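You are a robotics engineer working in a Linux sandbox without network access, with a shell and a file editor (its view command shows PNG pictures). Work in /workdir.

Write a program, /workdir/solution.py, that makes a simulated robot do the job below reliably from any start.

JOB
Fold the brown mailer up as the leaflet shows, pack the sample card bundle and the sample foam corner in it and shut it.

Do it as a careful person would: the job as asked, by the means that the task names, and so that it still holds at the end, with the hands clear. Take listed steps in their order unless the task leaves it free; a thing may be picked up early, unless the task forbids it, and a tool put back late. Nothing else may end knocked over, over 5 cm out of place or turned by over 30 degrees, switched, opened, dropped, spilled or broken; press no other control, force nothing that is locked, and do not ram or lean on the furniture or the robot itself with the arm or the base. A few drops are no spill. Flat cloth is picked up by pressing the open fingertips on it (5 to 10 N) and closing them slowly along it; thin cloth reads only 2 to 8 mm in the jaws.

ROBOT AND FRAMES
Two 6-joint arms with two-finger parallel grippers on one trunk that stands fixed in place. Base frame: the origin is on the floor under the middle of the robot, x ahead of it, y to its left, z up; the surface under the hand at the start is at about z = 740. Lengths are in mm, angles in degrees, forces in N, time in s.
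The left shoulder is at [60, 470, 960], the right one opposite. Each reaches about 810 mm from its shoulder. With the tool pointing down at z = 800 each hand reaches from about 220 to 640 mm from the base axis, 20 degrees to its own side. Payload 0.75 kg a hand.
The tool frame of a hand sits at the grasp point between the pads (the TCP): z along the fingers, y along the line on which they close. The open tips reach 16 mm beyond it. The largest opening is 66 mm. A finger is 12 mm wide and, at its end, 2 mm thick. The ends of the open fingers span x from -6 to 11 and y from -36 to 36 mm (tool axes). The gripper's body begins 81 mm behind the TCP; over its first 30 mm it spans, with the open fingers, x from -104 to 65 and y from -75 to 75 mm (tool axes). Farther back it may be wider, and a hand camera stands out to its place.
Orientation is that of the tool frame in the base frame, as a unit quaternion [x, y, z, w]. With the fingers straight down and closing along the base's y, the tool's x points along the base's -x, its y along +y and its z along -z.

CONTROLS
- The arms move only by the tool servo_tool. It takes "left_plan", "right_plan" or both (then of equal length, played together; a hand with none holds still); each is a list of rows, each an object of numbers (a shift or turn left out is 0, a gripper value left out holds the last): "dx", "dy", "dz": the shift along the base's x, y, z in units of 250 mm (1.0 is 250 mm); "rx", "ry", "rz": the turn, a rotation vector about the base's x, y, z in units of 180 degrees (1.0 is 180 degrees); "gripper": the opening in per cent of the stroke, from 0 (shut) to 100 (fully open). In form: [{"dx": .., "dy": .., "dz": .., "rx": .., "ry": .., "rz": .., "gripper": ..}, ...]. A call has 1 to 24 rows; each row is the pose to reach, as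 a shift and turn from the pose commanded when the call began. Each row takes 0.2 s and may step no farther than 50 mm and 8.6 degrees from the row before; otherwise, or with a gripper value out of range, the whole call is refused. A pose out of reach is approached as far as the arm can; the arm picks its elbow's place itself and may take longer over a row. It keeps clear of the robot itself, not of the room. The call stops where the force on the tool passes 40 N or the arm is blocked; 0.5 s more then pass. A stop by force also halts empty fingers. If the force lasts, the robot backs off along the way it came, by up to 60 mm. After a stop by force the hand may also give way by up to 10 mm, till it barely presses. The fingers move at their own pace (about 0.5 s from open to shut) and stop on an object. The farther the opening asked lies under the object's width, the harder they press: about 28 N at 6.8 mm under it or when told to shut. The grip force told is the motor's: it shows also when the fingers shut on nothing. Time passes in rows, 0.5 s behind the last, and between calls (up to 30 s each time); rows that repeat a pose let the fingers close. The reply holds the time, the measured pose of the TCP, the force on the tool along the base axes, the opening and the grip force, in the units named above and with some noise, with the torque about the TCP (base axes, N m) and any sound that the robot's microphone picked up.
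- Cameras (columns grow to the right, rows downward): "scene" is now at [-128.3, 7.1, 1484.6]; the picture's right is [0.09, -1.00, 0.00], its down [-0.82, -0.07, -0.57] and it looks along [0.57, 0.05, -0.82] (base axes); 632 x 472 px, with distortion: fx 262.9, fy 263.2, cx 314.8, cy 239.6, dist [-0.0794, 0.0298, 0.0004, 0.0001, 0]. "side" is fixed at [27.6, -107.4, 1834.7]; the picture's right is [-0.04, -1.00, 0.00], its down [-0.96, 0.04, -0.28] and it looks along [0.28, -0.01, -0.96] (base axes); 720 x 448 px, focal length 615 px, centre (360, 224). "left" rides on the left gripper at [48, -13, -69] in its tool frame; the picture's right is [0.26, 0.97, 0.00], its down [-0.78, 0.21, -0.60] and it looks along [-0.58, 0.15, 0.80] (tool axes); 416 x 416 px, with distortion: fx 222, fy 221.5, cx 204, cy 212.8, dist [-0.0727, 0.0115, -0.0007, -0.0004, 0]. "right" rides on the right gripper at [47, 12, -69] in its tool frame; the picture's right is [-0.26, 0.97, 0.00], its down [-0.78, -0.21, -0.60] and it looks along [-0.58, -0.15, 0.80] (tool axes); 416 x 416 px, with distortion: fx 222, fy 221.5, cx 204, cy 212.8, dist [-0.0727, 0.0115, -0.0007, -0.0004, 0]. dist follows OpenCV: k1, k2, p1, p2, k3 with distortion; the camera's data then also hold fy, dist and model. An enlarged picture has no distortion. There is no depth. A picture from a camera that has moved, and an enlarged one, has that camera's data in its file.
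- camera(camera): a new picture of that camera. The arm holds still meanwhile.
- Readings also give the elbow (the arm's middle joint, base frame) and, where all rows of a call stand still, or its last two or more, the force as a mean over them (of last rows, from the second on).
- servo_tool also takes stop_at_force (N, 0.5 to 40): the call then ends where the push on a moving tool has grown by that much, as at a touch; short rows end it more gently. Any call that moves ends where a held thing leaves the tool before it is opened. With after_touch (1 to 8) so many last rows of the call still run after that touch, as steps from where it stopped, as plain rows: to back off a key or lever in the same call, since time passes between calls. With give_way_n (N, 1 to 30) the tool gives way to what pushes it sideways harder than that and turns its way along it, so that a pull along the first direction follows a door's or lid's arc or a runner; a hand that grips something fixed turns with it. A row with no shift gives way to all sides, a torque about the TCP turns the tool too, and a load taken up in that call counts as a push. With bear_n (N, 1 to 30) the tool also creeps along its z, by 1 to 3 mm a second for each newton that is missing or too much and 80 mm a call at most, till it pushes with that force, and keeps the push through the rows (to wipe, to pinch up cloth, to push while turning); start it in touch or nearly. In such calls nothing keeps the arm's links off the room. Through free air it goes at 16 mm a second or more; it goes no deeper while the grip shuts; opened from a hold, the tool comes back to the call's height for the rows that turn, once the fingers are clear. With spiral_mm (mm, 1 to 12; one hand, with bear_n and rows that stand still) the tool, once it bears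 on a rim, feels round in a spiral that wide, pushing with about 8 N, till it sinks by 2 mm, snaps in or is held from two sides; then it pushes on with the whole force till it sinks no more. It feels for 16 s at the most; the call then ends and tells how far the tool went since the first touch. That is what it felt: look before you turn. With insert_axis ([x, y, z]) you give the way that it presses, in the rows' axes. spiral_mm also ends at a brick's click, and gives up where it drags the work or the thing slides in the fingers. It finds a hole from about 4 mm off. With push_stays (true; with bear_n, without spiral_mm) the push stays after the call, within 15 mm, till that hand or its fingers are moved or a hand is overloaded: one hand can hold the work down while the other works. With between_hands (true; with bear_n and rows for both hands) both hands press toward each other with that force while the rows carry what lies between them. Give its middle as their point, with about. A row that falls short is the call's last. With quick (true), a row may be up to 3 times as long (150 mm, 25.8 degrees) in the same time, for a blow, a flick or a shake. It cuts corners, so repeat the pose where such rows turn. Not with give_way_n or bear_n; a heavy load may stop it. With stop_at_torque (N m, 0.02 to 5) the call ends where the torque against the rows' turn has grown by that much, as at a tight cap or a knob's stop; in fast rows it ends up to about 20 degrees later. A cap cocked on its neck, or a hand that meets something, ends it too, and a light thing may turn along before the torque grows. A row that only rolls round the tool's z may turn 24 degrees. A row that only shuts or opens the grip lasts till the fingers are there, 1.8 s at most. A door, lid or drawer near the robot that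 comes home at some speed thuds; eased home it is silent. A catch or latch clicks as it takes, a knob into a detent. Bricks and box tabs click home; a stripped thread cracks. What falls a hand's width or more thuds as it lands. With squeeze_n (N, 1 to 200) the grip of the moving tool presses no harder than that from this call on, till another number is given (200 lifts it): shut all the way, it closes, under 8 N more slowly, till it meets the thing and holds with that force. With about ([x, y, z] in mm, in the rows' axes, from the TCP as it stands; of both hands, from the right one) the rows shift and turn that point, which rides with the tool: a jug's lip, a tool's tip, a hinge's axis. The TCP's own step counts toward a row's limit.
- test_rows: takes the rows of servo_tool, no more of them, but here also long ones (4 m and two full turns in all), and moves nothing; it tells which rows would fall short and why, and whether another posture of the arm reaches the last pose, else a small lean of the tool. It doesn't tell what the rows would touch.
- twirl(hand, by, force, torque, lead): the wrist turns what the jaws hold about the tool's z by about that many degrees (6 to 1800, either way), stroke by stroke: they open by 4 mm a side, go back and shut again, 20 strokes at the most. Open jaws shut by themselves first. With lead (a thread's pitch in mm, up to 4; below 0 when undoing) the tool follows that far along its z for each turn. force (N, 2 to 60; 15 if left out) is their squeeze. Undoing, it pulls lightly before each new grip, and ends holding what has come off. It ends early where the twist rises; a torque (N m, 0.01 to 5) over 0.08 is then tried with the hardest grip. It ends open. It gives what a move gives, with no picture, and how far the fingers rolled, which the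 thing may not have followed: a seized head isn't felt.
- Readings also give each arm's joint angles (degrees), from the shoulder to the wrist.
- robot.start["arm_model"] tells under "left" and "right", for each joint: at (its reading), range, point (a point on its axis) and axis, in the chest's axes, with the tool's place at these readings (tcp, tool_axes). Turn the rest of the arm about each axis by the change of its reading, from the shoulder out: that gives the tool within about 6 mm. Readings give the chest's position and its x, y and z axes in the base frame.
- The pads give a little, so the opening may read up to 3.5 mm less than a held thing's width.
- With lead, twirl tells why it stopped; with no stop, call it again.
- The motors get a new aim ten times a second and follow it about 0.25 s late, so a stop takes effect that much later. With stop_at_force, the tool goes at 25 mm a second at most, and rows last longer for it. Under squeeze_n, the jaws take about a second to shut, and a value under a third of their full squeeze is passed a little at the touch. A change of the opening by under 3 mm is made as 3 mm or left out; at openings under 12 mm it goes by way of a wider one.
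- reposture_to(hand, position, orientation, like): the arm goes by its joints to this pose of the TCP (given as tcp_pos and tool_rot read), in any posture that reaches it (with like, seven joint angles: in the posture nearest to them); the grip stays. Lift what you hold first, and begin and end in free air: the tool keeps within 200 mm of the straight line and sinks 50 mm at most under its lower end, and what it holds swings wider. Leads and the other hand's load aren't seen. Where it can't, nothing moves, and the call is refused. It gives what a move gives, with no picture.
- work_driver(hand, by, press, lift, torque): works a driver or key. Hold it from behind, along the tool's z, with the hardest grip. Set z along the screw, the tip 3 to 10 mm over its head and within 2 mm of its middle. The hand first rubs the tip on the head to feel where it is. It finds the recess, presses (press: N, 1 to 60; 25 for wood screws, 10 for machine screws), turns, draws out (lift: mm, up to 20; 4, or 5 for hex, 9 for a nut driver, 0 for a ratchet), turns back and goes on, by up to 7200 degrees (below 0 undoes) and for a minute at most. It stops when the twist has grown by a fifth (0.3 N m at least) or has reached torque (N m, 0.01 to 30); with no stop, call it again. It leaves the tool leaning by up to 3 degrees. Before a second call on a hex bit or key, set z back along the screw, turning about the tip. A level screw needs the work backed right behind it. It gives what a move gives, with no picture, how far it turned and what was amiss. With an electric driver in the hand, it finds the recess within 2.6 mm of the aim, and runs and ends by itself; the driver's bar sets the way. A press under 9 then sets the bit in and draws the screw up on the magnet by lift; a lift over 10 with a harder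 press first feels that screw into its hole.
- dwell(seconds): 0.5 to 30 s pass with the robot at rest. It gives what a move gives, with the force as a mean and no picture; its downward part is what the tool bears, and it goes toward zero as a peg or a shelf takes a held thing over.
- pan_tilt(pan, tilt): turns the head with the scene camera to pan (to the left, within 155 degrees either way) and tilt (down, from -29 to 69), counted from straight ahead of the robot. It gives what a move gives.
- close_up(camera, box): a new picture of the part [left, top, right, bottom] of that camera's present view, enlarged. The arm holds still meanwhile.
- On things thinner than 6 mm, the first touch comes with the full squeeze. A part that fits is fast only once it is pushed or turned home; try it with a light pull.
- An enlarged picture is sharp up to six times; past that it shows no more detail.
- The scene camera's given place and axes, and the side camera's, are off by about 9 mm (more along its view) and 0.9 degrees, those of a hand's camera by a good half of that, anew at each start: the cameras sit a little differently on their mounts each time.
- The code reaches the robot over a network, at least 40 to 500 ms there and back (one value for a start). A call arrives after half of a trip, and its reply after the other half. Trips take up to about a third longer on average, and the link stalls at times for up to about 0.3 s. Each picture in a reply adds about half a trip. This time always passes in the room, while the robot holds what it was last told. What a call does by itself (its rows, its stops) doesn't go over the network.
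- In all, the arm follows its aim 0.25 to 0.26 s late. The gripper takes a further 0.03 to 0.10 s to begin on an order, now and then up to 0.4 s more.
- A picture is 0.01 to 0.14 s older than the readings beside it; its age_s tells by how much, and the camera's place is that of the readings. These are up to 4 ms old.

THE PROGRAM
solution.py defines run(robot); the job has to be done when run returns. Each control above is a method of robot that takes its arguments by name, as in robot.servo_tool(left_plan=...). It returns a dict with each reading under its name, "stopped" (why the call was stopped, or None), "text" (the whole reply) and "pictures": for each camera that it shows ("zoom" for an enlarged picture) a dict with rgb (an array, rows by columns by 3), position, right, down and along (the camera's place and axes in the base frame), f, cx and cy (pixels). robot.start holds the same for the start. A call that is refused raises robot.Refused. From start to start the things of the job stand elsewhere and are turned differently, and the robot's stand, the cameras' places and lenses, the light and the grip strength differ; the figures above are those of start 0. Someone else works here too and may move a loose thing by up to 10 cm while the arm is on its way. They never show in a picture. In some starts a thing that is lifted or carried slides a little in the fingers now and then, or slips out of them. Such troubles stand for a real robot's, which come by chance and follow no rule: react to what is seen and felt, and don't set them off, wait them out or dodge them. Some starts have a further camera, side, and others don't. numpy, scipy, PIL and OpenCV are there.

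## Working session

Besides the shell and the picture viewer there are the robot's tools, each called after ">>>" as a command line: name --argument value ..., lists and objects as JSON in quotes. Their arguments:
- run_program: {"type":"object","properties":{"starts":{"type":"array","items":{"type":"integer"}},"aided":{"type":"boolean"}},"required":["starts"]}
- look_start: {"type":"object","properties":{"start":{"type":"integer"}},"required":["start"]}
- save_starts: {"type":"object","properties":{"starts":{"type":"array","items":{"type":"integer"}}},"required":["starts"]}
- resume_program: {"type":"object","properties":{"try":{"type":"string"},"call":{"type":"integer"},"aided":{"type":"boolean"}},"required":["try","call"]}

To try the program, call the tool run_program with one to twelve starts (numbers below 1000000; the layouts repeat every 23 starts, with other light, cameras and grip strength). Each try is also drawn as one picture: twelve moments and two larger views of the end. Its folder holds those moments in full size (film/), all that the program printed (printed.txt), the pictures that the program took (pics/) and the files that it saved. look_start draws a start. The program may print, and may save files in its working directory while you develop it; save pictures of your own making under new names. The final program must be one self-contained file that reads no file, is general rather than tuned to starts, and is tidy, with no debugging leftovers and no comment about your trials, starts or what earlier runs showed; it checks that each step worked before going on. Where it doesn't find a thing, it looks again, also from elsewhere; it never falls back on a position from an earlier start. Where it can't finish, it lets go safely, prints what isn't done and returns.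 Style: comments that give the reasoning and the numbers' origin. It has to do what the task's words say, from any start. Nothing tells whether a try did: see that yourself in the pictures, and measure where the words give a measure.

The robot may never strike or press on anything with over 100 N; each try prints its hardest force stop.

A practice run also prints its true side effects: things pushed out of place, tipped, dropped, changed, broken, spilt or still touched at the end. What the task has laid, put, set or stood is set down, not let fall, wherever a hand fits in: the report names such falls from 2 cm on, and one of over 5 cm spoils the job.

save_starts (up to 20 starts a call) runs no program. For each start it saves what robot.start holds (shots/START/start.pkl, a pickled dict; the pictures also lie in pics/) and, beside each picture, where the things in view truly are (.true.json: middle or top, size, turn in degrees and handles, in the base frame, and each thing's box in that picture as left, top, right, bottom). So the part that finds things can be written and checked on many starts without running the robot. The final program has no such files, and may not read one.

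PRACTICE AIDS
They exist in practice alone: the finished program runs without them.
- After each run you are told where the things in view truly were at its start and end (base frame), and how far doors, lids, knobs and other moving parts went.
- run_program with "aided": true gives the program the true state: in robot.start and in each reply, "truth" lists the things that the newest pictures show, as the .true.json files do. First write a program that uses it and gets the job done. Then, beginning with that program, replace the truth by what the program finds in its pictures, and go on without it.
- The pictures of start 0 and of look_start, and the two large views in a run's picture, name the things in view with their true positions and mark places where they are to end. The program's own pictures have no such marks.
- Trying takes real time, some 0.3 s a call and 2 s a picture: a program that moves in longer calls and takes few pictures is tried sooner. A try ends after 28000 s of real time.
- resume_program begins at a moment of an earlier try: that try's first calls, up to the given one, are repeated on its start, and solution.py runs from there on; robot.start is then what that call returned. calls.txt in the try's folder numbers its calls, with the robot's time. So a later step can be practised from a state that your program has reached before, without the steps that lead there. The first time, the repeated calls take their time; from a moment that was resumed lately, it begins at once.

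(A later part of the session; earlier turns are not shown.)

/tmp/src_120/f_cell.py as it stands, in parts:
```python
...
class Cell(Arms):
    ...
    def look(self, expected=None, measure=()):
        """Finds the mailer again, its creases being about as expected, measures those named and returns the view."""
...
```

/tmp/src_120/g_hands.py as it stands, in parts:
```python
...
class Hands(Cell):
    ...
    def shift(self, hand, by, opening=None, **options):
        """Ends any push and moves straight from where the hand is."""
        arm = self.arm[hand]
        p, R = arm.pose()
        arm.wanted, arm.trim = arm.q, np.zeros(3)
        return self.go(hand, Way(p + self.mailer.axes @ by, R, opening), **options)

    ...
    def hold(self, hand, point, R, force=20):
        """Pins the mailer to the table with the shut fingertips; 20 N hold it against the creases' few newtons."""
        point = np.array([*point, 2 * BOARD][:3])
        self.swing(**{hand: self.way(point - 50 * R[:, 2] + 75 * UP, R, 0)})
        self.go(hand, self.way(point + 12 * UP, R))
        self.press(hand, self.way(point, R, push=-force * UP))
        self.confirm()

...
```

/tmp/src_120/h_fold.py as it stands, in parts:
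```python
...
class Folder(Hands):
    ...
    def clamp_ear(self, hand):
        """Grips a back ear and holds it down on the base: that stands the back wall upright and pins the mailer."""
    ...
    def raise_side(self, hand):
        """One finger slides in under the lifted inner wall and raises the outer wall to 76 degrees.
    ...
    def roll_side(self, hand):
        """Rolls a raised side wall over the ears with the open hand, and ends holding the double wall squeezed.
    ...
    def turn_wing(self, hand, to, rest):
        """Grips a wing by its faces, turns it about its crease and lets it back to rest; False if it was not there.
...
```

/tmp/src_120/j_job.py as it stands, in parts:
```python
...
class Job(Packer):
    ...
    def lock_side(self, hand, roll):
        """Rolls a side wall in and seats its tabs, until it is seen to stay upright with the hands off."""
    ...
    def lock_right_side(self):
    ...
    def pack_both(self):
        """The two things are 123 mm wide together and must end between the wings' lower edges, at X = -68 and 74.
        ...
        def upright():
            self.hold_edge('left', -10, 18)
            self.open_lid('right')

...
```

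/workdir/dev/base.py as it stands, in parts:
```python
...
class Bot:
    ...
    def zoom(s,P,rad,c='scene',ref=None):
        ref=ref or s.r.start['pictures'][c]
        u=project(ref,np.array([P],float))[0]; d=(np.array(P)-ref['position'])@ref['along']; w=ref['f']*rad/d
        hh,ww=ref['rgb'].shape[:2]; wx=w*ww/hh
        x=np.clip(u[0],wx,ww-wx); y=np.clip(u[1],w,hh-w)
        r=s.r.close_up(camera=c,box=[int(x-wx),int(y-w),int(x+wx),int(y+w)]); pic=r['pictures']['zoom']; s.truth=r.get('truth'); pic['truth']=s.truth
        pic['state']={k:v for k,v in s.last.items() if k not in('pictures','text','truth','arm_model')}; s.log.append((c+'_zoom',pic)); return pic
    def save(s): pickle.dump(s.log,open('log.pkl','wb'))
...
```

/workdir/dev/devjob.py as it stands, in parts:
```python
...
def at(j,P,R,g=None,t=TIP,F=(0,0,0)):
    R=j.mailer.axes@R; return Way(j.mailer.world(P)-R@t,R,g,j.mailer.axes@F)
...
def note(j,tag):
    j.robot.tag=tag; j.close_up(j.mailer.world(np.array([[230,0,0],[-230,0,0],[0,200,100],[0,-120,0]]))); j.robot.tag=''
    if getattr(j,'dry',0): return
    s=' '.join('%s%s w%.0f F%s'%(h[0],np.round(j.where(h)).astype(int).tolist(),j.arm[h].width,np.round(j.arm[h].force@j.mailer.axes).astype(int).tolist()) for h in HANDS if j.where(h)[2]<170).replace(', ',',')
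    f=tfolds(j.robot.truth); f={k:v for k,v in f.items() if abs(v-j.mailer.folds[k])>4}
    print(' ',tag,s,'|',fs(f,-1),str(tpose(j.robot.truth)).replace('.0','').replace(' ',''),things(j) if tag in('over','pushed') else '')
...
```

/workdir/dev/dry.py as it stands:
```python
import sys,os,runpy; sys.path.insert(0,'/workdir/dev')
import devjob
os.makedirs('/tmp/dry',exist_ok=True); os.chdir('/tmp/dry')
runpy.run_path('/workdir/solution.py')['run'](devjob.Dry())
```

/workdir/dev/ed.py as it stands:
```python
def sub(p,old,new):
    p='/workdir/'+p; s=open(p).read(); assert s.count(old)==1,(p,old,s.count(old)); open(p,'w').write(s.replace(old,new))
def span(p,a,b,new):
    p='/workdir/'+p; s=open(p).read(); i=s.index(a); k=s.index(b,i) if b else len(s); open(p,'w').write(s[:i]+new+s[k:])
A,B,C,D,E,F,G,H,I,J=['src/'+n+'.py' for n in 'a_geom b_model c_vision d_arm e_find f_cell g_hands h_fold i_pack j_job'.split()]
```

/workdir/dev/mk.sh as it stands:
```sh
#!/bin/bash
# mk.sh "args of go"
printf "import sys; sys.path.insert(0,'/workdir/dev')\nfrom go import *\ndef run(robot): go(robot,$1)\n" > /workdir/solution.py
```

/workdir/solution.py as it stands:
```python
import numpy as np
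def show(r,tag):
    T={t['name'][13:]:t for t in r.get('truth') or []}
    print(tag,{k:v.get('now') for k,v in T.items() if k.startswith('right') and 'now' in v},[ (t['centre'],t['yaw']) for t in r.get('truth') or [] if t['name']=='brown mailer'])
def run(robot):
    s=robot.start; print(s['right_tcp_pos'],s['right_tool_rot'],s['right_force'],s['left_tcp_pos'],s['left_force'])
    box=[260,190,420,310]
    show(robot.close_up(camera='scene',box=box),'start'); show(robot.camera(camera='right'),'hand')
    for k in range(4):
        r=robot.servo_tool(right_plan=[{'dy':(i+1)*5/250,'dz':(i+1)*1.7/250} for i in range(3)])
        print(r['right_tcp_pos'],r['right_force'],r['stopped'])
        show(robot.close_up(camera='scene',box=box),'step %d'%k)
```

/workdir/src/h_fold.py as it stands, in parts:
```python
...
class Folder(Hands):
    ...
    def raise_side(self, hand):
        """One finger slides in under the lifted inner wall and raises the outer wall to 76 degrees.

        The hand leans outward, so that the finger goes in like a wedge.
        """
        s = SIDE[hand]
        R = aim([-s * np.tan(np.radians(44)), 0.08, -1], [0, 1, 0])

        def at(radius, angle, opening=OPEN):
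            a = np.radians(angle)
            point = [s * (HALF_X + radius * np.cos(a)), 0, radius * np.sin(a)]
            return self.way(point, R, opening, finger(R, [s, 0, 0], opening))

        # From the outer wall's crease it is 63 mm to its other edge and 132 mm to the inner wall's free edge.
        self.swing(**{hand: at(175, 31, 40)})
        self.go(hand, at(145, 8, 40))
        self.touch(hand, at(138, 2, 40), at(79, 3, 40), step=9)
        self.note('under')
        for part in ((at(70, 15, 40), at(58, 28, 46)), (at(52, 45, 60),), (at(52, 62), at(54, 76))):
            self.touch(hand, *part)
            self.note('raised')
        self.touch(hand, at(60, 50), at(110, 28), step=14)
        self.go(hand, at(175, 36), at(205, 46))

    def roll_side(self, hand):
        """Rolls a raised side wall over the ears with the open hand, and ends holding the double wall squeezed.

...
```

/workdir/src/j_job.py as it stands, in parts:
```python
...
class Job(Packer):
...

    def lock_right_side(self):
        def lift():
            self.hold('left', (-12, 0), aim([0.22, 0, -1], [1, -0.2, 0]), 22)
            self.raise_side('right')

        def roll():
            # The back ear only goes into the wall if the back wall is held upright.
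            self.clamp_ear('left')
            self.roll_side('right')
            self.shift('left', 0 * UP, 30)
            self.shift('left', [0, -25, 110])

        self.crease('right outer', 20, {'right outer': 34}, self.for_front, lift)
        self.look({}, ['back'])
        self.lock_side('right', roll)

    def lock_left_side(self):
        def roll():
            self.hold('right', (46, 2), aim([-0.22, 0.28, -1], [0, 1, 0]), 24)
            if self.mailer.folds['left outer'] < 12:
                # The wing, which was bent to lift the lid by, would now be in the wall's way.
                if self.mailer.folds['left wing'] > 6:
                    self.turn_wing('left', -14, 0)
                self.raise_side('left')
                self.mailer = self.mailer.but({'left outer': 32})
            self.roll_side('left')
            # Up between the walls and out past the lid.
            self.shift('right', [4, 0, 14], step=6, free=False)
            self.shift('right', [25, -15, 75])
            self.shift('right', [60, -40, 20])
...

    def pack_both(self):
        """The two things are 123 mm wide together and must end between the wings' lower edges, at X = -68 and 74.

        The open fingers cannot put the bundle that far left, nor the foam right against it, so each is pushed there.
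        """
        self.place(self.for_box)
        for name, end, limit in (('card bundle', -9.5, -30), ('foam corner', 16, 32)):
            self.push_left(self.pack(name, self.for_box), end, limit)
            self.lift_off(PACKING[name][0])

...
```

>>> resume_program --try "120_start405" --call 424 --aided true

```text
start 405: the program ran to its end; ended at 801 s after 10 calls; force stops 1, the hardest at 42 N; side effects: sample box left dust is still touched; sample box left back ear is still touched; picture: runs/122_start405/film.png
truly, at the start (base frame, mm): brown mailer middle [353.0, -128.0, 741.0], turned -121.0 degrees; sample card bundle middle [412.0, 150.0, 748.0], turned -54.0 degrees; brown mailer inside top [356.0, -130.0, 743.0], turned -121.0 degrees; sample foam corner middle [412.0, -426.0, 748.0], turned 9.0 degrees; brown mailer right lid wing middle [449.0, -308.0, 741.0], turned to 0.0 degrees (shut 90.0, open 0.0); brown mailer right back ear middle [368.0, -271.0, 741.0], turned to 0.0 degrees (shut 90.0, open 0.0); brown mailer left front ear middle [337.0, 15.0, 741.0], turned to -0.0 degrees (shut 90.0, open 0.0); brown mailer right inner wall middle [253.0, -294.0, 741.0], turned to 0.0 degrees (shut 90.0, open 0.0); brown mailer right wall top middle [271.0, -265.0, 741.0], turned to 0.0 degrees (shut 90.0, open 0.0); brown mailer lid middle [503.0, -217.0, 741.0], turned to -0.0 degrees (shut 90.0, open 0.0); brown mailer right outer wall middle [289.0, -235.0, 741.0], turned to -0.0 degrees (shut 90.0, open 0.0); brown mailer front wall middle [278.0, -83.0, 741.0], turned to 0.0 degrees (shut 90.0, open 0.0); brown mailer tuck flap middle [574.0, -260.0, 741.0], turned to -0.0 degrees (shut 90.0, open 0.0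); brown mailer back wall middle [429.0, -173.0, 741.0], turned to -0.0 degrees (shut 90.0, open 0.0); brown mailer left outer wall middle [417.0, -20.0, 741.0], turned to -0.0 degrees (shut 90.0, open 0.0); brown mailer left wall top middle [435.0, 9.0, 741.0], turned to 0.0 degrees (shut 90.0, open 0.0)
truly, at the end (base frame, mm): brown mailer middle [384.0, 8.0, 741.0], turned -88.0 degrees; sample card bundle middle [414.0, 399.0, 748.0], turned -31.0 degrees; brown mailer inside top [388.0, 8.0, 743.0], turned -88.0 degrees; sample foam corner middle [412.0, -426.0, 748.0], turned 9.0 degrees; brown mailer left back ear middle [411.0, 100.0, 771.0], turned to 88.5 degrees (shut 90.0, open 0.0); brown mailer left outer wall middle [379.0, 133.0, 742.0], turned to 0.0 degrees (shut 90.0, open 0.0); brown mailer left front ear middle [344.0, 96.0, 775.0], turned to 90.1 degrees (shut 90.0, open 0.0); brown mailer right inner wall middle [392.0, -180.0, 769.0], turned to 24.3 degrees (shut 90.0, open 0.0); brown mailer left wall top middle [378.0, 168.0, 742.0], turned to 0.2 degrees (shut 90.0, open 0.0); brown mailer right wall top middle [391.0, -151.0, 751.0], turned to 1.2 degrees (shut 90.0, open 0.0); brown mailer left lid wing middle [438.0, 115.0, 860.0], turned to 11.3 degrees (shut 90.0, open 0.0); brown mailer back wall middle [440.0, 10.0, 773.0], turned to 91.9 degrees (shut 90.0, open 0.0); brown mailer right lid wing middle [451.0, -95.0, 859.0], turned to 1.1 degrees (shut 90.0, open 0.0); brown mailer left inner wall middle [377.0, 199.0, 754.0], turned to 23.3 degrees (shut 90.0, open 0.0); brown mailer right outer wall middle [390.0, -117.0, 746.0], turned to 8.1 degrees (shut 90.0, open 0.0); brown mailer right back ear middle [419.0, -84.0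, 771.0], turned to 83.0 degrees (shut 90.0, open 0.0)
truly, parts that move: brown mailer right lid wing turns from 90 (shut) to 0 (open) degrees: 0 at the start, -0.2 to 3.5 on the way, 1.1 at the end; brown mailer right back ear turns from 90 (shut) to 0 (open) degrees: 0 at the start, -3.1 to 154.6 on the way, 83 at the end; brown mailer left front ear turns from 90 (shut) to 0 (open) degrees: -0 at the start, -71.1 to 172 on the way, 90.1 at the end; brown mailer right inner wall turns from 90 (shut) to 0 (open) degrees: 0 at the start, 0 to 55 on the way, 24.3 at the end; brown mailer right wall top turns from 90 (shut) to 0 (open) degrees: 0 at the start, -1.2 to 2.9 on the way, 1.2 at the end; brown mailer lid turns from 90 (shut) to 0 (open) degrees: -0 at the start, -9.8 to 48.8 on the way, -9.8 at the end; brown mailer right outer wall turns from 90 (shut) to 0 (open) degrees: -0 at the start, -0 to 72.1 on the way, 8.1 at the end; brown mailer front wall turns from 90 (shut) to 0 (open) degrees: 0 at the start, 0 to 160.2 on the way, 80.8 at the end
[397.3, -235.9, 825.3] [0.996, -0.014, 0.087, -0.017] [0.5, 0.7, 1.2] [397.3, 100.8, 772.7] [-4.3, 1.9, 28.1]
start {'right inner wall': 24.3, 'right wall top': 1.2, 'right outer wall': 9.0} [([384.0, 8.0, 741.0], -88.0)]
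hand {'right inner wall': 24.3, 'right wall top': 1.2, 'right outer wall': 8.9} [([384.0, 8.0, 741.0], -88.0)]
[395.4, -227.5, 826.2] [-1.4, -1.4, 0.4] None
step 0 {'right inner wall': 24.3, 'right wall top': 1.2, 'right outer wall': 8.6} [([384.0, 8.0, 741.0], -88.0)]
[396.7, -213.0, 831.0] [-0.9, -1.5, 0.5] None
step 1 {'right inner wall': 24.3, 'right wall top': 1.2, 'right outer wall': 8.4, 'right lid wing': 1.1} [([384.0, 8.0, 741.0], -88.0)]
[395.9, -198.9, 835.4] [-1.7, -1.2, -0.2] None
step 2 {'right inner wall': 24.3, 'right wall top': 1.2, 'right lid wing': 1.1, 'right outer wall': 8.2} [([384.0, 8.0, 741.0], -88.0)]
[396.0, -184.0, 840.7] [-1.9, -1.9, 0.6] None
step 3 {'right inner wall': 24.3, 'right wall top': 1.2, 'right lid wing': 1.1, 'right outer wall': 8.1, 'right back ear': 83.0} [([384.0, 8.0, 741.0], -88.0)]
```

```bash
cd /workdir; ls runs/122_start405/pics | grep png; python3 - <<'E'
from PIL import Image
import glob
f=sorted(glob.glob('runs/122_start405/pics/*zoom.png'))[0]; g=sorted(glob.glob('runs/122_start405/pics/*right.png'))[-1]
a=Image.open(f).convert('RGB'); b=Image.open(g).convert('RGB'); a=a.resize((int(a.width*600/a.height),600)); b=b.resize((600,600))
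o=Image.new('RGB',(a.width+600,600)); o.paste(a,(0,0)); o.paste(b,(a.width,0)); o.save('/tmp/o.png')
E
```

```text
477_zoom.png
478_right.png
480_zoom.png
482_zoom.png
484_zoom.png
486_zoom.png
```

View /tmp/o.png

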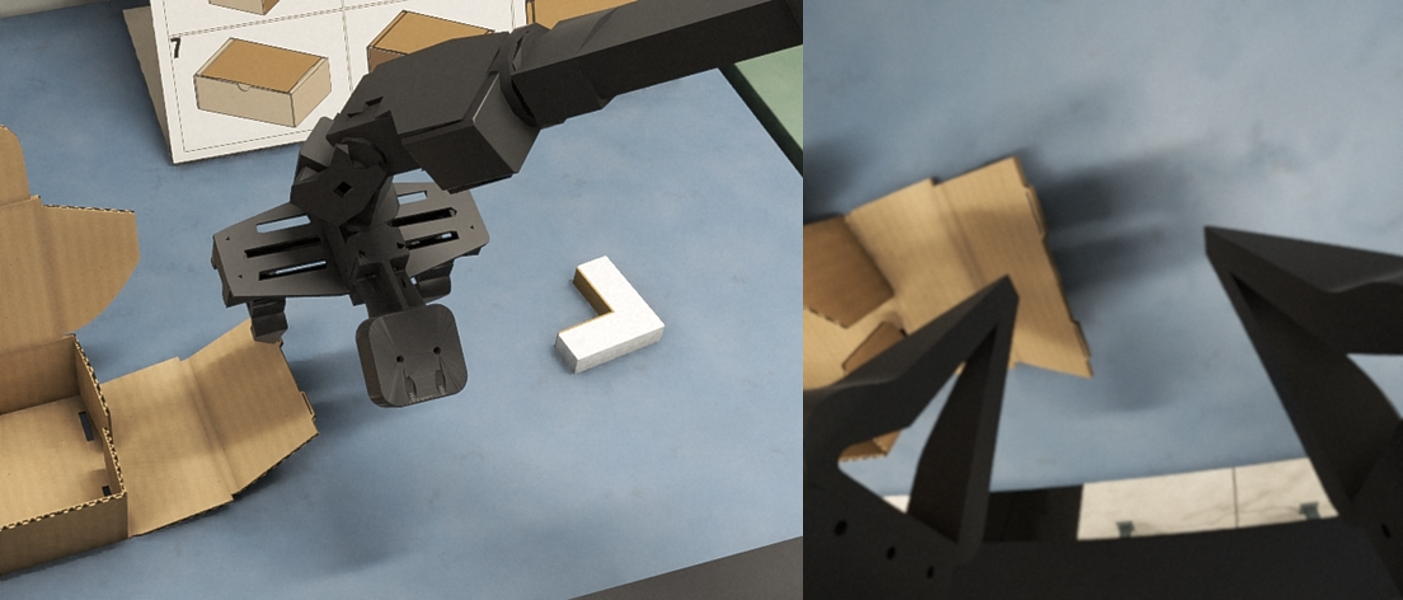

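```bash
cd /workdir/dev; cat > /tmp/e1.py <<'E'
from ed import *
span(J,'    def lock_right_side(self):','    def pack_both(self):','''    def lock_right_side(self):
        def roll():
            # The back ear only goes into the wall if the back wall is held upright. That comes first, since on its way
            # down the ear may press a raised wall flat again.
            self.clamp_ear('left')
            self.raise_side('right')
            self.roll_side('right')
            self.shift('left', 0 * UP, 30)
            self.shift('left', [0, -25, 110])

        self.look({}, ['back'])
        self.lock_side('right', roll)

    def lock_left_side(self):
        def roll():
            self.hold('right', (46, 2), aim([-0.22, 0.28, -1], [0, 1, 0]), 24)
            # The wing, which was bent to lift the lid by, would now be in the wall's way.
            if self.mailer.folds['left outer'] < 12 and self.mailer.folds['left wing'] > 6:
                self.turn_wing('left', -14, 0)
            self.raise_side('left')
            self.roll_side('left')
            # Up between the walls and out past the lid.
            self.shift('right', [4, 0, 14], step=6, free=False)
            self.shift('right', [25, -15, 75])
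            self.shift('right', [60, -40, 20])

        self.lock_side('left', roll)

''')
sub(H,'''        """One finger slides in under the lifted inner wall and raises the outer wall to 76 degrees.

        The hand leans outward, so that the finger goes in like a wedge.
        """
        s = SIDE[hand]
''','''        """Raises a side wall that lies too flat to be rolled; from 76 degrees it springs back to 32.

        The hand leans outward, so that one finger goes in under the lifted inner wall like a wedge.
        """
        if self.mailer.folds[f'{hand} outer'] > 26:
            return
        s = SIDE[hand]
''')
sub(H,'''        self.go(hand, at(175, 36), at(205, 46))
''','''        self.go(hand, at(175, 36), at(205, 46))
        self.mailer = self.mailer.but({f'{hand} outer': 32})
        self.note('left it')
''')
E
PYTHONPATH=.:$PYTHONPATH python3 /tmp/e1.py; cd ..; dev/mk.sh "cheat=False,last='left'"; ST=14 python3 dev/dry.py 2>&1 | tail -30
```

```text
   ! place:88 drag:74 r leaflet=-18(d405);
   ! rest:74 swing:57 r leaflet=-1(d405);
   ! land:120 touch:42 l deck=6(rail);
   ! land:125 touch:42 l deck=10(rail);
== back
   ! raise_front:215 touch:42 arms=4(d405/d405);
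   ! raise_front:216 touch:42 arms=3(d405/d405);
   ! overfold_front:231 go:38 l deck=10(rail);
   ! overfold_front:232 touch:42 l deck=9(rail);
   ! overfold_front:234 touch:42 arms=14(d405/d405);
   ! overfold_front:236 touch:42 arms=15(d405/d405);
== front
== ears
   ! act:149 seat_side:410 arms=16(f+/rail); l q5=1;
   ! seat_side:411 go:38 arms=8(rail/rail);
   ! seat_side:415 touch:42 arms=9(rail/rail);
   ! shift:68 go:38 arms=8(rail/rail);
   ! seat_side:429 go:38 arms=15(f-/d405);
   ! clear:36 rest:77 l q5=0;
== right
   ! roll_side:383 touch:42 arms=14(rail/rail);
   ! roll_side:385 touch:42 arms=8(rail/rail);
   ! shift:68 go:38 arms=16(rail/rail);
   ! act:149 seat_side:410 r q5=0;
   ! seat_side:411 go:38 arms=8(rail/rail);
   ! seat_side:415 touch:42 arms=9(rail/rail);
   ! shift:68 go:38 arms=8(rail/rail);
   ! seat_side:429 go:38 arms=15(d405/f+);
   ! clear:36 rest:77 r q5=1;
== left
```

```bash
cd /workdir; dev/mk.sh "cheat=False,last='right'"
```

```text
(no output)
```

>>> run_program --starts '[405,400,401,407,398,0]' --aided true

```text
start 405: the program ran to its end; ended at 901 s after 527 calls; force stops 1, the hardest at 40 N; side effects: none; picture: runs/123_start405/film.png
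truly, at the start (base frame, mm): brown mailer middle [353.0, -128.0, 741.0], turned -121.0 degrees; sample card bundle middle [412.0, 150.0, 748.0], turned -54.0 degrees; brown mailer inside top [356.0, -130.0, 743.0], turned -121.0 degrees; sample foam corner middle [412.0, -426.0, 748.0], turned 9.0 degrees; brown mailer right lid wing middle [449.0, -308.0, 741.0], turned to 0.0 degrees (shut 90.0, open 0.0); brown mailer right back ear middle [368.0, -271.0, 741.0], turned to 0.0 degrees (shut 90.0, open 0.0); brown mailer left front ear middle [337.0, 15.0, 741.0], turned to -0.0 degrees (shut 90.0, open 0.0); brown mailer right inner wall middle [253.0, -294.0, 741.0], turned to 0.0 degrees (shut 90.0, open 0.0); brown mailer right wall top middle [271.0, -265.0, 741.0], turned to 0.0 degrees (shut 90.0, open 0.0); brown mailer lid middle [503.0, -217.0, 741.0], turned to -0.0 degrees (shut 90.0, open 0.0); brown mailer right outer wall middle [289.0, -235.0, 741.0], turned to -0.0 degrees (shut 90.0, open 0.0); brown mailer front wall middle [278.0, -83.0, 741.0], turned to 0.0 degrees (shut 90.0, open 0.0); brown mailer tuck flap middle [574.0, -260.0, 741.0], turned to -0.0 degrees (shut 90.0, open 0.0); brown mailer back wall middle [429.0, -173.0, 741.0], turned to -0.0 degrees (shut 90.0, open 0.0); brown mailer left outer wall middle [417.0, -20.0, 741.0], turned to -0.0 degrees (shut 90.0, open 0.0); brown mailer left wall top middle [435.0, 9.0, 741.0], turned to 0.0 degrees (shut 90.0, open 0.0)
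truly, at the end (base frame, mm): brown mailer middle [381.0, 5.0, 742.0], turned -91.0 degrees; sample card bundle middle [374.0, 399.0, 748.0], turned -31.0 degrees; brown mailer inside top [385.0, 5.0, 743.0], turned -91.0 degrees; sample foam corner middle [412.0, -426.0, 748.0], turned 9.0 degrees; brown mailer left inner wall middle [386.0, 197.0, 753.0], turned to 21.6 degrees (shut 90.0, open 0.0); brown mailer left wall top middle [385.0, 165.0, 742.0], turned to 0.1 degrees (shut 90.0, open 0.0); brown mailer left lid wing middle [443.0, 108.0, 860.0], turned to 14.8 degrees (shut 90.0, open 0.0); brown mailer left outer wall middle [384.0, 130.0, 742.0], turned to -0.1 degrees (shut 90.0, open 0.0); brown mailer right lid wing middle [445.0, -101.0, 859.0], turned to -1.9 degrees (shut 90.0, open 0.0); brown mailer left front ear middle [351.0, 95.0, 773.0], turned to 92.6 degrees (shut 90.0, open 0.0); brown mailer right wall top middle [379.0, -85.0, 804.0], turned to 95.0 degrees (shut 90.0, open 0.0); brown mailer left back ear middle [417.0, 98.0, 773.0], turned to 81.3 degrees (shut 90.0, open 0.0); brown mailer right front ear middle [347.0, -84.0, 773.0], turned to 89.5 degrees (shut 90.0, open 0.0); brown mailer right outer wall middle [379.0, -88.0, 773.0], turned to 89.6 degrees (shut 90.0, open 0.0); brown mailer right inner wall middle [379.0, -82.0, 773.0], turned to 85.4 degrees (shut 90.0, open 0.0); brown mailer right back ear middle [412.0, -86.0, 773.0], turned to 89.5 degrees (shut 90.0, open 0.0)
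truly, parts that move: brown mailer right lid wing turns from 90 (shut) to 0 (open) degrees: 0 at the start, -1.9 to 2 on the way, -1.9 at the end; brown mailer right back ear turns from 90 (shut) to 0 (open) degrees: 0 at the start, -3.4 to 156 on the way, 89.5 at the end; brown mailer left front ear turns from 90 (shut) to 0 (open) degrees: -0 at the start, -72.2 to 167.3 on the way, 92.6 at the end; brown mailer right inner wall turns from 90 (shut) to 0 (open) degrees: 0 at the start, 0 to 130.4 on the way, 85.4 at the end; brown mailer right wall top turns from 90 (shut) to 0 (open) degrees: 0 at the start, -0.3 to 95 on the way, 95 at the end; brown mailer lid turns from 90 (shut) to 0 (open) degrees: -0 at the start, -13.1 to 48.5 on the way, -2.6 at the end; brown mailer right outer wall turns from 90 (shut) to 0 (open) degrees: -0 at the start, -0 to 90.5 on the way, 89.6 at the end; brown mailer front wall turns from 90 (shut) to 0 (open) degrees: 0 at the start, -0.7 to 160.3 on the way, 88 at the end

start 400: the program ran to its end; ended at 1021 s after 478 calls; force stops 2, the hardest at 40 N; side effects: none; picture: runs/123_start400/film.png
truly, at the start (base frame, mm): brown mailer middle [311.0, -40.0, 741.0], turned -162.0 degrees; sample card bundle middle [613.0, 189.0, 748.0], turned 93.0 degrees; brown mailer inside top [312.0, -43.0, 743.0], turned -162.0 degrees; sample foam corner middle [239.0, -383.0, 748.0], turned 166.0 degrees; mailer leaflet middle [296.0, -602.0, 873.0], turned -135.0 degrees; brown mailer tuck flap middle [389.0, -285.0, 741.0], turned to -0.0 degrees (shut 90.0, open 0.0); brown mailer lid middle [364.0, -206.0, 741.0], turned to -0.0 degrees (shut 90.0, open 0.0); brown mailer right lid wing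 middle [264.0, -238.0, 741.0], turned to 0.0 degrees (shut 90.0, open 0.0); brown mailer left lid wing middle [464.0, -174.0, 741.0], turned to 0.0 degrees (shut 90.0, open 0.0)
truly, at the end (base frame, mm): brown mailer middle [384.0, -19.0, 742.0], turned -89.0 degrees; sample card bundle middle [524.0, 320.0, 748.0], turned 150.0 degrees; brown mailer inside top [388.0, -19.0, 743.0], turned -89.0 degrees; sample foam corner middle [239.0, -383.0, 748.0], turned 166.0 degrees; mailer leaflet middle [296.0, -602.0, 873.0], turned -135.0 degrees; brown mailer left inner wall middle [382.0, 172.0, 754.0], turned to 23.5 degrees (shut 90.0, open 0.0); brown mailer right lid wing middle [451.0, -124.0, 859.0], turned to -1.5 degrees (shut 90.0, open 0.0); brown mailer right wall top middle [385.0, -109.0, 804.0], turned to 95.0 degrees (shut 90.0, open 0.0); brown mailer left wall top middle [382.0, 141.0, 742.0], turned to 0.0 degrees (shut 90.0, open 0.0); brown mailer right front ear middle [353.0, -110.0, 772.0], turned to 89.5 degrees (shut 90.0, open 0.0); brown mailer right outer wall middle [386.0, -113.0, 773.0], turned to 89.6 degrees (shut 90.0, open 0.0); brown mailer right inner wall middle [385.0, -106.0, 773.0], turned to 85.4 degrees (shut 90.0, open 0.0); brown mailer left lid wing middle [442.0, 86.0, 860.0], turned to 14.4 degrees (shut 90.0, open 0.0); brown mailer right back ear middle [418.0, -109.0, 773.0], turned to 89.5 degrees (shut 90.0, open 0.0); brown mailer left outer wall middle [383.0, 106.0, 742.0], turned to 0.0 degrees (shut 90.0, open 0.0); brown mailer left front ear middle [351.0, 70.0, 772.0], turned to 91.5 degrees (shut 90.0, open 0.0)
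truly, parts that move: brown mailer tuck flap turns from 90 (shut) to 0 (open) degrees: -0 at the start, -0 to 0.7 on the way, 0.4 at the end; brown mailer lid turns from 90 (shut) to 0 (open) degrees: -0 at the start, -16.8 to 32.3 on the way, -2.6 at the end; brown mailer right lid wing turns from 90 (shut) to 0 (open) degrees: 0 at the start, -2.9 to 3.2 on the way, -1.5 at the end; brown mailer left lid wing turns from 90 (shut) to 0 (open) degrees: 0 at the start, 0 to 44.7 on the way, 14.4 at the end; brown mailer left front ear turns from 90 (shut) to 0 (open) degrees: -0 at the start, -76.3 to 167.3 on the way, 91.5 at the end; brown mailer front wall turns from 90 (shut) to 0 (open) degrees: 0 at the start, 0 to 160.8 on the way, 88 at the end; brown mailer right back ear turns from 90 (shut) to 0 (open) degrees: 0 at the start, -2.6 to 156.6 on the way, 89.5 at the end; brown mailer back wall turns from 90 (shut) to 0 (open) degrees: -0 at the start, -2.4 to 127.8 on the way, 87.4 at the end

start 401: the program ran to its end; ended at 903 s after 455 calls; force stops 1, the hardest at 40 N; side effects: none; picture: runs/123_start401/film.png
truly, at the start (base frame, mm): brown mailer middle [312.0, -55.0, 741.0], turned -58.0 degrees; sample card bundle middle [401.0, 231.0, 748.0], turned -147.0 degrees; brown mailer inside top [316.0, -53.0, 743.0], turned -58.0 degrees; sample foam corner middle [317.0, -408.0, 748.0], turned -80.0 degrees; mailer leaflet middle [605.0, -372.0, 873.0], turned -91.0 degrees; brown mailer right inner wall middle [414.0, -220.0, 741.0], turned to 0.0 degrees (shut 90.0, open 0.0); brown mailer left back ear middle [326.0, 88.0, 741.0], turned to 0.0 degrees (shut 90.0, open 0.0); brown mailer right wall top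 middle [396.0, -191.0, 741.0], turned to 0.0 degrees (shut 90.0, open 0.0); brown mailer left lid wing middle [406.0, 126.0, 741.0], turned to 0.0 degrees (shut 90.0, open 0.0); brown mailer left outer wall middle [247.0, 51.0, 741.0], turned to -0.0 degrees (shut 90.0, open 0.0); brown mailer left wall top middle [229.0, 81.0, 741.0], turned to 0.0 degrees (shut 90.0, open 0.0); brown mailer back wall middle [388.0, -9.0, 741.0], turned to -0.0 degrees (shut 90.0, open 0.0); brown mailer right outer wall middle [378.0, -162.0, 741.0], turned to -0.0 degrees (shut 90.0, open 0.0); brown mailer left inner wall middle [211.0, 110.0, 741.0], turned to 0.0 degrees (shut 90.0, open 0.0); brown mailer lid middle [461.0, 36.0, 741.0], turned to -0.0 degrees (shut 90.0, open 0.0); brown mailer right front ear middle [299.0, -199.0, 741.0], turned to -0.0 degrees (shut 90.0, open 0.0)
truly, at the end (base frame, mm): brown mailer middle [382.0, 7.0, 742.0], turned -90.0 degrees; sample card bundle middle [367.0, 407.0, 748.0], turned -30.0 degrees; brown mailer inside top [386.0, 7.0, 743.0], turned -90.0 degrees; sample foam corner middle [317.0, -408.0, 748.0], turned -80.0 degrees; brown mailer left inner wall middle [382.0, 199.0, 754.0], turned to 23.1 degrees (shut 90.0, open 0.0); brown mailer left wall top middle [382.0, 167.0, 742.0], turned to 0.1 degrees (shut 90.0, open 0.0); mailer leaflet middle [605.0, -372.0, 873.0], turned -91.0 degrees; brown mailer left lid wing middle [442.0, 112.0, 860.0], turned to 13.5 degrees (shut 90.0, open 0.0); brown mailer right lid wing middle [448.0, -98.0, 859.0], turned to -1.4 degrees (shut 90.0, open 0.0); brown mailer left outer wall middle [382.0, 132.0, 742.0], turned to -0.0 degrees (shut 90.0, open 0.0); brown mailer left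 front ear middle [350.0, 97.0, 773.0], turned to 90.7 degrees (shut 90.0, open 0.0); brown mailer right wall top middle [382.0, -83.0, 804.0], turned to 94.9 degrees (shut 90.0, open 0.0); brown mailer right front ear middle [350.0, -83.0, 773.0], turned to 89.5 degrees (shut 90.0, open 0.0); brown mailer left back ear middle [415.0, 100.0, 773.0], turned to 84.1 degrees (shut 90.0, open 0.0); brown mailer right outer wall middle [382.0, -86.0, 773.0], turned to 89.6 degrees (shut 90.0, open 0.0); brown mailer right inner wall middle [382.0, -80.0, 773.0], turned to 85.4 degrees (shut 90.0, open 0.0)
truly, parts that move: brown mailer right inner wall turns from 90 (shut) to 0 (open) degrees: 0 at the start, 0 to 129.3 on the way, 85.4 at the end; brown mailer left back ear turns from 90 (shut) to 0 (open) degrees: 0 at the start, -1.6 to 159 on the way, 84.1 at the end; brown mailer right wall top turns from 90 (shut) to 0 (open) degrees: 0 at the start, -0.5 to 95 on the way, 94.9 at the end; brown mailer left lid wing turns from 90 (shut) to 0 (open) degrees: 0 at the start, 0 to 46.1 on the way, 13.5 at the end; brown mailer left outer wall turns from 90 (shut) to 0 (open) degrees: -0 at the start, -0 to 0.7 on the way, -0 at the end; brown mailer left wall top turns from 90 (shut) to 0 (open) degrees: 0 at the start, -0.6 to 0.3 on the way, 0.1 at the end; brown mailer back wall turns from 90 (shut) to 0 (open) degrees: -0 at the start, -0.1 to 123.9 on the way, 87.2 at the end; brown mailer right outer wall turns from 90 (shut) to 0 (open) degrees: -0 at the start, -0.1 to 90.5 on the way, 89.6 at the end

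start 407: the program ran to its end; ended at 914 s after 452 calls; force stops 1, the hardest at 40 N; side effects: none; picture: runs/123_start407/film.png
truly, at the start (base frame, mm): brown mailer middle [325.0, -21.0, 741.0], turned -80.0 degrees; sample card bundle middle [371.0, 244.0, 748.0], turned -79.0 degrees; brown mailer inside top [329.0, -20.0, 743.0], turned -80.0 degrees; sample foam corner middle [410.0, -340.0, 748.0], turned -62.0 degrees; brown mailer right inner wall middle [360.0, -212.0, 741.0], turned to 0.0 degrees (shut 90.0, open 0.0); brown mailer right wall top middle [354.0, -178.0, 741.0], turned to 0.0 degrees (shut 90.0, open 0.0); brown mailer right back ear middle [431.0, -119.0, 741.0], turned to 0.0 degrees (shut 90.0, open 0.0); brown mailer right outer wall middle [348.0, -144.0, 741.0], turned to -0.0 degrees (shut 90.0, open 0.0); brown mailer right lid wing middle [516.0, -93.0, 741.0], turned to 0.0 degrees (shut 90.0, open 0.0); brown mailer right front ear middle [261.0, -150.0, 741.0], turned to -0.0 degrees (shut 90.0, open 0.0); brown mailer back wall middle [412.0, -5.0, 741.0], turned to -0.0 degrees (shut 90.0, open 0.0); brown mailer left outer wall middle [303.0, 102.0, 741.0], turned to -0.0 degrees (shut 90.0, open 0.0); brown mailer left wall top middle [296.0, 136.0, 741.0], turned to 0.0 degrees (shut 90.0, open 0.0); brown mailer left back ear middle [390.0, 108.0, 741.0], turned to 0.0 degrees (shut 90.0, open 0.0); brown mailer left inner wall middle [290.0, 170.0, 741.0], turned to 0.0 degrees (shut 90.0, open 0.0); brown mailer lid middle [497.0, 10.0, 741.0], turned to -0.0 degrees (shut 90.0, open 0.0)
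truly, at the end (base frame, mm): brown mailer middle [380.0, 10.0, 742.0], turned -91.0 degrees; sample card bundle middle [368.0, 443.0, 748.0], turned -30.0 degrees; brown mailer inside top [384.0, 10.0, 743.0], turned -91.0 degrees; sample foam corner middle [410.0, -340.0, 748.0], turned -62.0 degrees; brown mailer left inner wall middle [385.0, 201.0, 754.0], turned to 24.4 degrees (shut 90.0, open 0.0); brown mailer left wall top middle [384.0, 170.0, 742.0], turned to 0.1 degrees (shut 90.0, open 0.0); brown mailer left lid wing middle [439.0, 113.0, 860.0], turned to 15.2 degrees (shut 90.0, open 0.0); brown mailer right lid wing middle [441.0, -97.0, 860.0], turned to -1.4 degrees (shut 90.0, open 0.0); brown mailer left outer wall middle [383.0, 135.0, 742.0], turned to -0.0 degrees (shut 90.0, open 0.0); brown mailer left front ear middle [350.0, 99.0, 772.0], turned to 93.5 degrees (shut 90.0, open 0.0); brown mailer right wall top middle [378.0, -80.0, 804.0], turned to 95.0 degrees (shut 90.0, open 0.0); brown mailer left back ear middle [415.0, 102.0, 773.0], turned to 83.8 degrees (shut 90.0, open 0.0); brown mailer right front ear middle [346.0, -79.0, 772.0], turned to 89.5 degrees (shut 90.0, open 0.0); brown mailer right outer wall middle [378.0, -84.0, 773.0], turned to 89.6 degrees (shut 90.0, open 0.0); brown mailer right inner wall middle [378.0, -77.0, 773.0], turned to 85.4 degrees (shut 90.0, open 0.0); brown mailer right back ear middle [411.0, -81.0, 773.0], turned to 89.5 degrees (shut 90.0, open 0.0)
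truly, parts that move: brown mailer right inner wall turns from 90 (shut) to 0 (open) degrees: 0 at the start, 0 to 130.7 on the way, 85.4 at the end; brown mailer right wall top turns from 90 (shut) to 0 (open) degrees: 0 at the start, -0.7 to 95 on the way, 95 at the end; brown mailer right back ear turns from 90 (shut) to 0 (open) degrees: 0 at the start, -2.2 to 156.7 on the way, 89.5 at the end; brown mailer right outer wall turns from 90 (shut) to 0 (open) degrees: -0 at the start, -0 to 90.5 on the way, 89.6 at the end; brown mailer right lid wing turns from 90 (shut) to 0 (open) degrees: 0 at the start, -2.8 to 3.6 on the way, -1.4 at the end; brown mailer right front ear turns from 90 (shut) to 0 (open) degrees: -0 at the start, -77.9 to 167.4 on the way, 89.5 at the end; brown mailer back wall turns from 90 (shut) to 0 (open) degrees: -0 at the start, -0 to 123.3 on the way, 87.4 at the end; brown mailer left outer wall turns from 90 (shut) to 0 (open) degrees: -0 at the start, -0 to 0.7 on the way, -0 at the end

start 398: the program ran to its end; ended at 892 s after 453 calls; force stops 1, the hardest at 40 N; side effects: none; picture: runs/123_start398/film.png
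truly, at the start (base frame, mm): brown mailer middle [323.0, 23.0, 741.0], turned -92.0 degrees; sample card bundle middle [466.0, 232.0, 748.0], turned 36.0 degrees; brown mailer inside top [327.0, 23.0, 743.0], turned -92.0 degrees; sample foam corner middle [463.0, -242.0, 748.0], turned -61.0 degrees; brown mailer left wall top middle [329.0, 183.0, 741.0], turned to 0.0 degrees (shut 90.0, open 0.0); brown mailer left inner wall middle [330.0, 217.0, 741.0], turned to 0.0 degrees (shut 90.0, open 0.0); brown mailer left outer wall middle [327.0, 148.0, 741.0], turned to -0.0 degrees (shut 90.0, open 0.0); brown mailer left back ear middle [413.0, 135.0, 741.0], turned to 0.0 degrees (shut 90.0, open 0.0); brown mailer right inner wall middle [315.0, -171.0, 741.0], turned to 0.0 degrees (shut 90.0, open 0.0); brown mailer right wall top middle [316.0, -137.0, 741.0], turned to 0.0 degrees (shut 90.0, open 0.0); brown mailer right back ear middle [405.0, -95.0, 741.0], turned to 0.0 degrees (shut 90.0, open 0.0); brown mailer right outer wall middle [318.0, -102.0, 741.0], turned to -0.0 degrees (shut 90.0, open 0.0); brown mailer left front ear middle [240.0, 141.0, 741.0], turned to -0.0 degrees (shut 90.0, open 0.0); brown mailer left lid wing middle [501.0, 122.0, 741.0], turned to 0.0 degrees (shut 90.0, open 0.0); brown mailer right lid wing middle [493.0, -89.0, 741.0], turned to 0.0 degrees (shut 90.0, open 0.0); brown mailer back wall middle [411.0, 20.0, 741.0], turned to -0.0 degrees (shut 90.0, open 0.0)
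truly, at the end (base frame, mm): brown mailer middle [384.0, 9.0, 742.0], turned -88.0 degrees; sample card bundle middle [407.0, 447.0, 748.0], turned -29.0 degrees; brown mailer inside top [388.0, 9.0, 743.0], turned -88.0 degrees; sample foam corner middle [414.0, -360.0, 748.0], turned -150.0 degrees; brown mailer left inner wall middle [379.0, 201.0, 754.0], turned to 23.8 degrees (shut 90.0, open 0.0); brown mailer left wall top middle [379.0, 169.0, 742.0], turned to 0.1 degrees (shut 90.0, open 0.0); brown mailer left lid wing middle [438.0, 115.0, 860.0], turned to 16.8 degrees (shut 90.0, open 0.0); brown mailer right lid wing middle [451.0, -94.0, 860.0], turned to -1.5 degrees (shut 90.0, open 0.0); brown mailer left outer wall middle [380.0, 134.0, 742.0], turned to -0.1 degrees (shut 90.0, open 0.0); brown mailer left front ear middle [349.0, 98.0, 773.0], turned to 91.1 degrees (shut 90.0, open 0.0); brown mailer right wall top middle [386.0, -81.0, 804.0], turned to 95.0 degrees (shut 90.0, open 0.0); brown mailer left back ear middle [414.0, 103.0, 773.0], turned to 82.8 degrees (shut 90.0, open 0.0); brown mailer right front ear middle [354.0, -82.0, 773.0], turned to 89.5 degrees (shut 90.0, open 0.0); brown mailer right outer wall middle [386.0, -84.0, 773.0], turned to 89.6 degrees (shut 90.0, open 0.0); brown mailer right inner wall middle [386.0, -78.0, 773.0], turned to 85.4 degrees (shut 90.0, open 0.0); brown mailer right back ear middle [419.0, -80.0, 773.0], turned to 89.5 degrees (shut 90.0, open 0.0)
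truly, parts that move: brown mailer left wall top turns from 90 (shut) to 0 (open) degrees: 0 at the start, -0.4 to 0.2 on the way, 0.1 at the end; brown mailer left inner wall turns from 90 (shut) to 0 (open) degrees: 0 at the start, 0 to 55 on the way, 23.8 at the end; brown mailer left outer wall turns from 90 (shut) to 0 (open) degrees: -0 at the start, -0.1 to 1.3 on the way, -0.1 at the end; brown mailer left back ear turns from 90 (shut) to 0 (open) degrees: 0 at the start, -0.9 to 156.2 on the way, 82.8 at the end; brown mailer right inner wall turns from 90 (shut) to 0 (open) degrees: 0 at the start, 0 to 131.8 on the way, 85.4 at the end; brown mailer right wall top turns from 90 (shut) to 0 (open) degrees: 0 at the start, -2 to 95.1 on the way, 95 at the end; brown mailer right back ear turns from 90 (shut) to 0 (open) degrees: 0 at the start, -1.8 to 156.4 on the way, 89.5 at the end; brown mailer right outer wall turns from 90 (shut) to 0 (open) degrees: -0 at the start, -0.1 to 90.5 on the way, 89.6 at the end

start 0: the program ran to its end; ended at 765 s after 446 calls; force stops 0; side effects: none; picture: runs/123_start0/film.png
truly, at the start (base frame, mm): brown mailer middle [289.0, -76.0, 741.0], turned -112.0 degrees; sample card bundle middle [326.0, 258.0, 748.0], turned 141.0 degrees; brown mailer inside top [293.0, -77.0, 743.0], turned -112.0 degrees; sample foam corner middle [416.0, -374.0, 748.0], turned 79.0 degrees; brown mailer left wall top middle [348.0, 72.0, 741.0], turned to 0.0 degrees (shut 90.0, open 0.0); brown mailer left outer wall middle [335.0, 40.0, 741.0], turned to -0.0 degrees (shut 90.0, open 0.0); brown mailer left inner wall middle [361.0, 104.0, 741.0], turned to 0.0 degrees (shut 90.0, open 0.0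); brown mailer left back ear middle [412.0, -2.0, 741.0], turned to 0.0 degrees (shut 90.0, open 0.0); brown mailer left front ear middle [251.0, 63.0, 741.0], turned to -0.0 degrees (shut 90.0, open 0.0); brown mailer back wall middle [371.0, -109.0, 741.0], turned to -0.0 degrees (shut 90.0, open 0.0); brown mailer front wall middle [207.0, -43.0, 741.0], turned to 0.0 degrees (shut 90.0, open 0.0); brown mailer left lid wing middle [490.0, -44.0, 741.0], turned to 0.0 degrees (shut 90.0, open 0.0); brown mailer right back ear middle [326.0, -215.0, 741.0], turned to 0.0 degrees (shut 90.0, open 0.0); brown mailer right lid wing middle [412.0, -239.0, 741.0], turned to 0.0 degrees (shut 90.0, open 0.0); brown mailer lid middle [451.0, -141.0, 741.0], turned to -0.0 degrees (shut 90.0, open 0.0); brown mailer right outer wall middle [242.0, -192.0, 741.0], turned to -0.0 degrees (shut 90.0, open 0.0)
truly, at the end (base frame, mm): brown mailer middle [387.0, 10.0, 742.0], turned -89.0 degrees; sample card bundle middle [369.0, 407.0, 748.0], turned -30.0 degrees; brown mailer inside top [391.0, 11.0, 743.0], turned -89.0 degrees; sample foam corner middle [416.0, -374.0, 748.0], turned 79.0 degrees; brown mailer left inner wall middle [383.0, 202.0, 754.0], turned to 23.3 degrees (shut 90.0, open 0.0); brown mailer left wall top middle [384.0, 170.0, 742.0], turned to 0.1 degrees (shut 90.0, open 0.0); brown mailer left lid wing middle [442.0, 116.0, 860.0], turned to 15.8 degrees (shut 90.0, open 0.0); brown mailer right lid wing middle [453.0, -93.0, 860.0], turned to -1.4 degrees (shut 90.0, open 0.0); brown mailer left outer wall middle [384.0, 135.0, 741.0], turned to 0.0 degrees (shut 90.0, open 0.0); brown mailer right wall top middle [389.0, -80.0, 804.0],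 turned to 94.9 degrees (shut 90.0, open 0.0); brown mailer left front ear middle [352.0, 99.0, 773.0], turned to 91.4 degrees (shut 90.0, open 0.0); mailer leaflet middle [656.0, -430.0, 873.0], turned -90.0 degrees; brown mailer right front ear middle [356.0, -80.0, 773.0], turned to 89.5 degrees (shut 90.0, open 0.0); brown mailer left back ear middle [418.0, 106.0, 773.0], turned to 79.7 degrees (shut 90.0, open 0.0); brown mailer right outer wall middle [389.0, -83.0, 773.0], turned to 89.6 degrees (shut 90.0, open 0.0); brown mailer right inner wall middle [389.0, -76.0, 773.0], turned to 85.4 degrees (shut 90.0, open 0.0)
truly, parts that move: brown mailer left wall top turns from 90 (shut) to 0 (open) degrees: 0 at the start, -0.5 to 0.2 on the way, 0.1 at the end; brown mailer left outer wall turns from 90 (shut) to 0 (open) degrees: -0 at the start, -0 to 1.6 on the way, 0 at the end; brown mailer left inner wall turns from 90 (shut) to 0 (open) degrees: 0 at the start, 0 to 56 on the way, 23.3 at the end; brown mailer left back ear turns from 90 (shut) to 0 (open) degrees: 0 at the start, -1.7 to 155.6 on the way, 79.7 at the end; brown mailer left front ear turns from 90 (shut) to 0 (open) degrees: -0 at the start, -69.2 to 167.2 on the way, 91.4 at the end; brown mailer back wall turns from 90 (shut) to 0 (open) degrees: -0 at the start, -0.1 to 125 on the way, 87.2 at the end; brown mailer front wall turns from 90 (shut) to 0 (open) degrees: 0 at the start, 0 to 159.6 on the way, 88 at the end; brown mailer left lid wing turns from 90 (shut) to 0 (open) degrees: 0 at the start, 0 to 47.1 on the way, 15.8 at the end
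```

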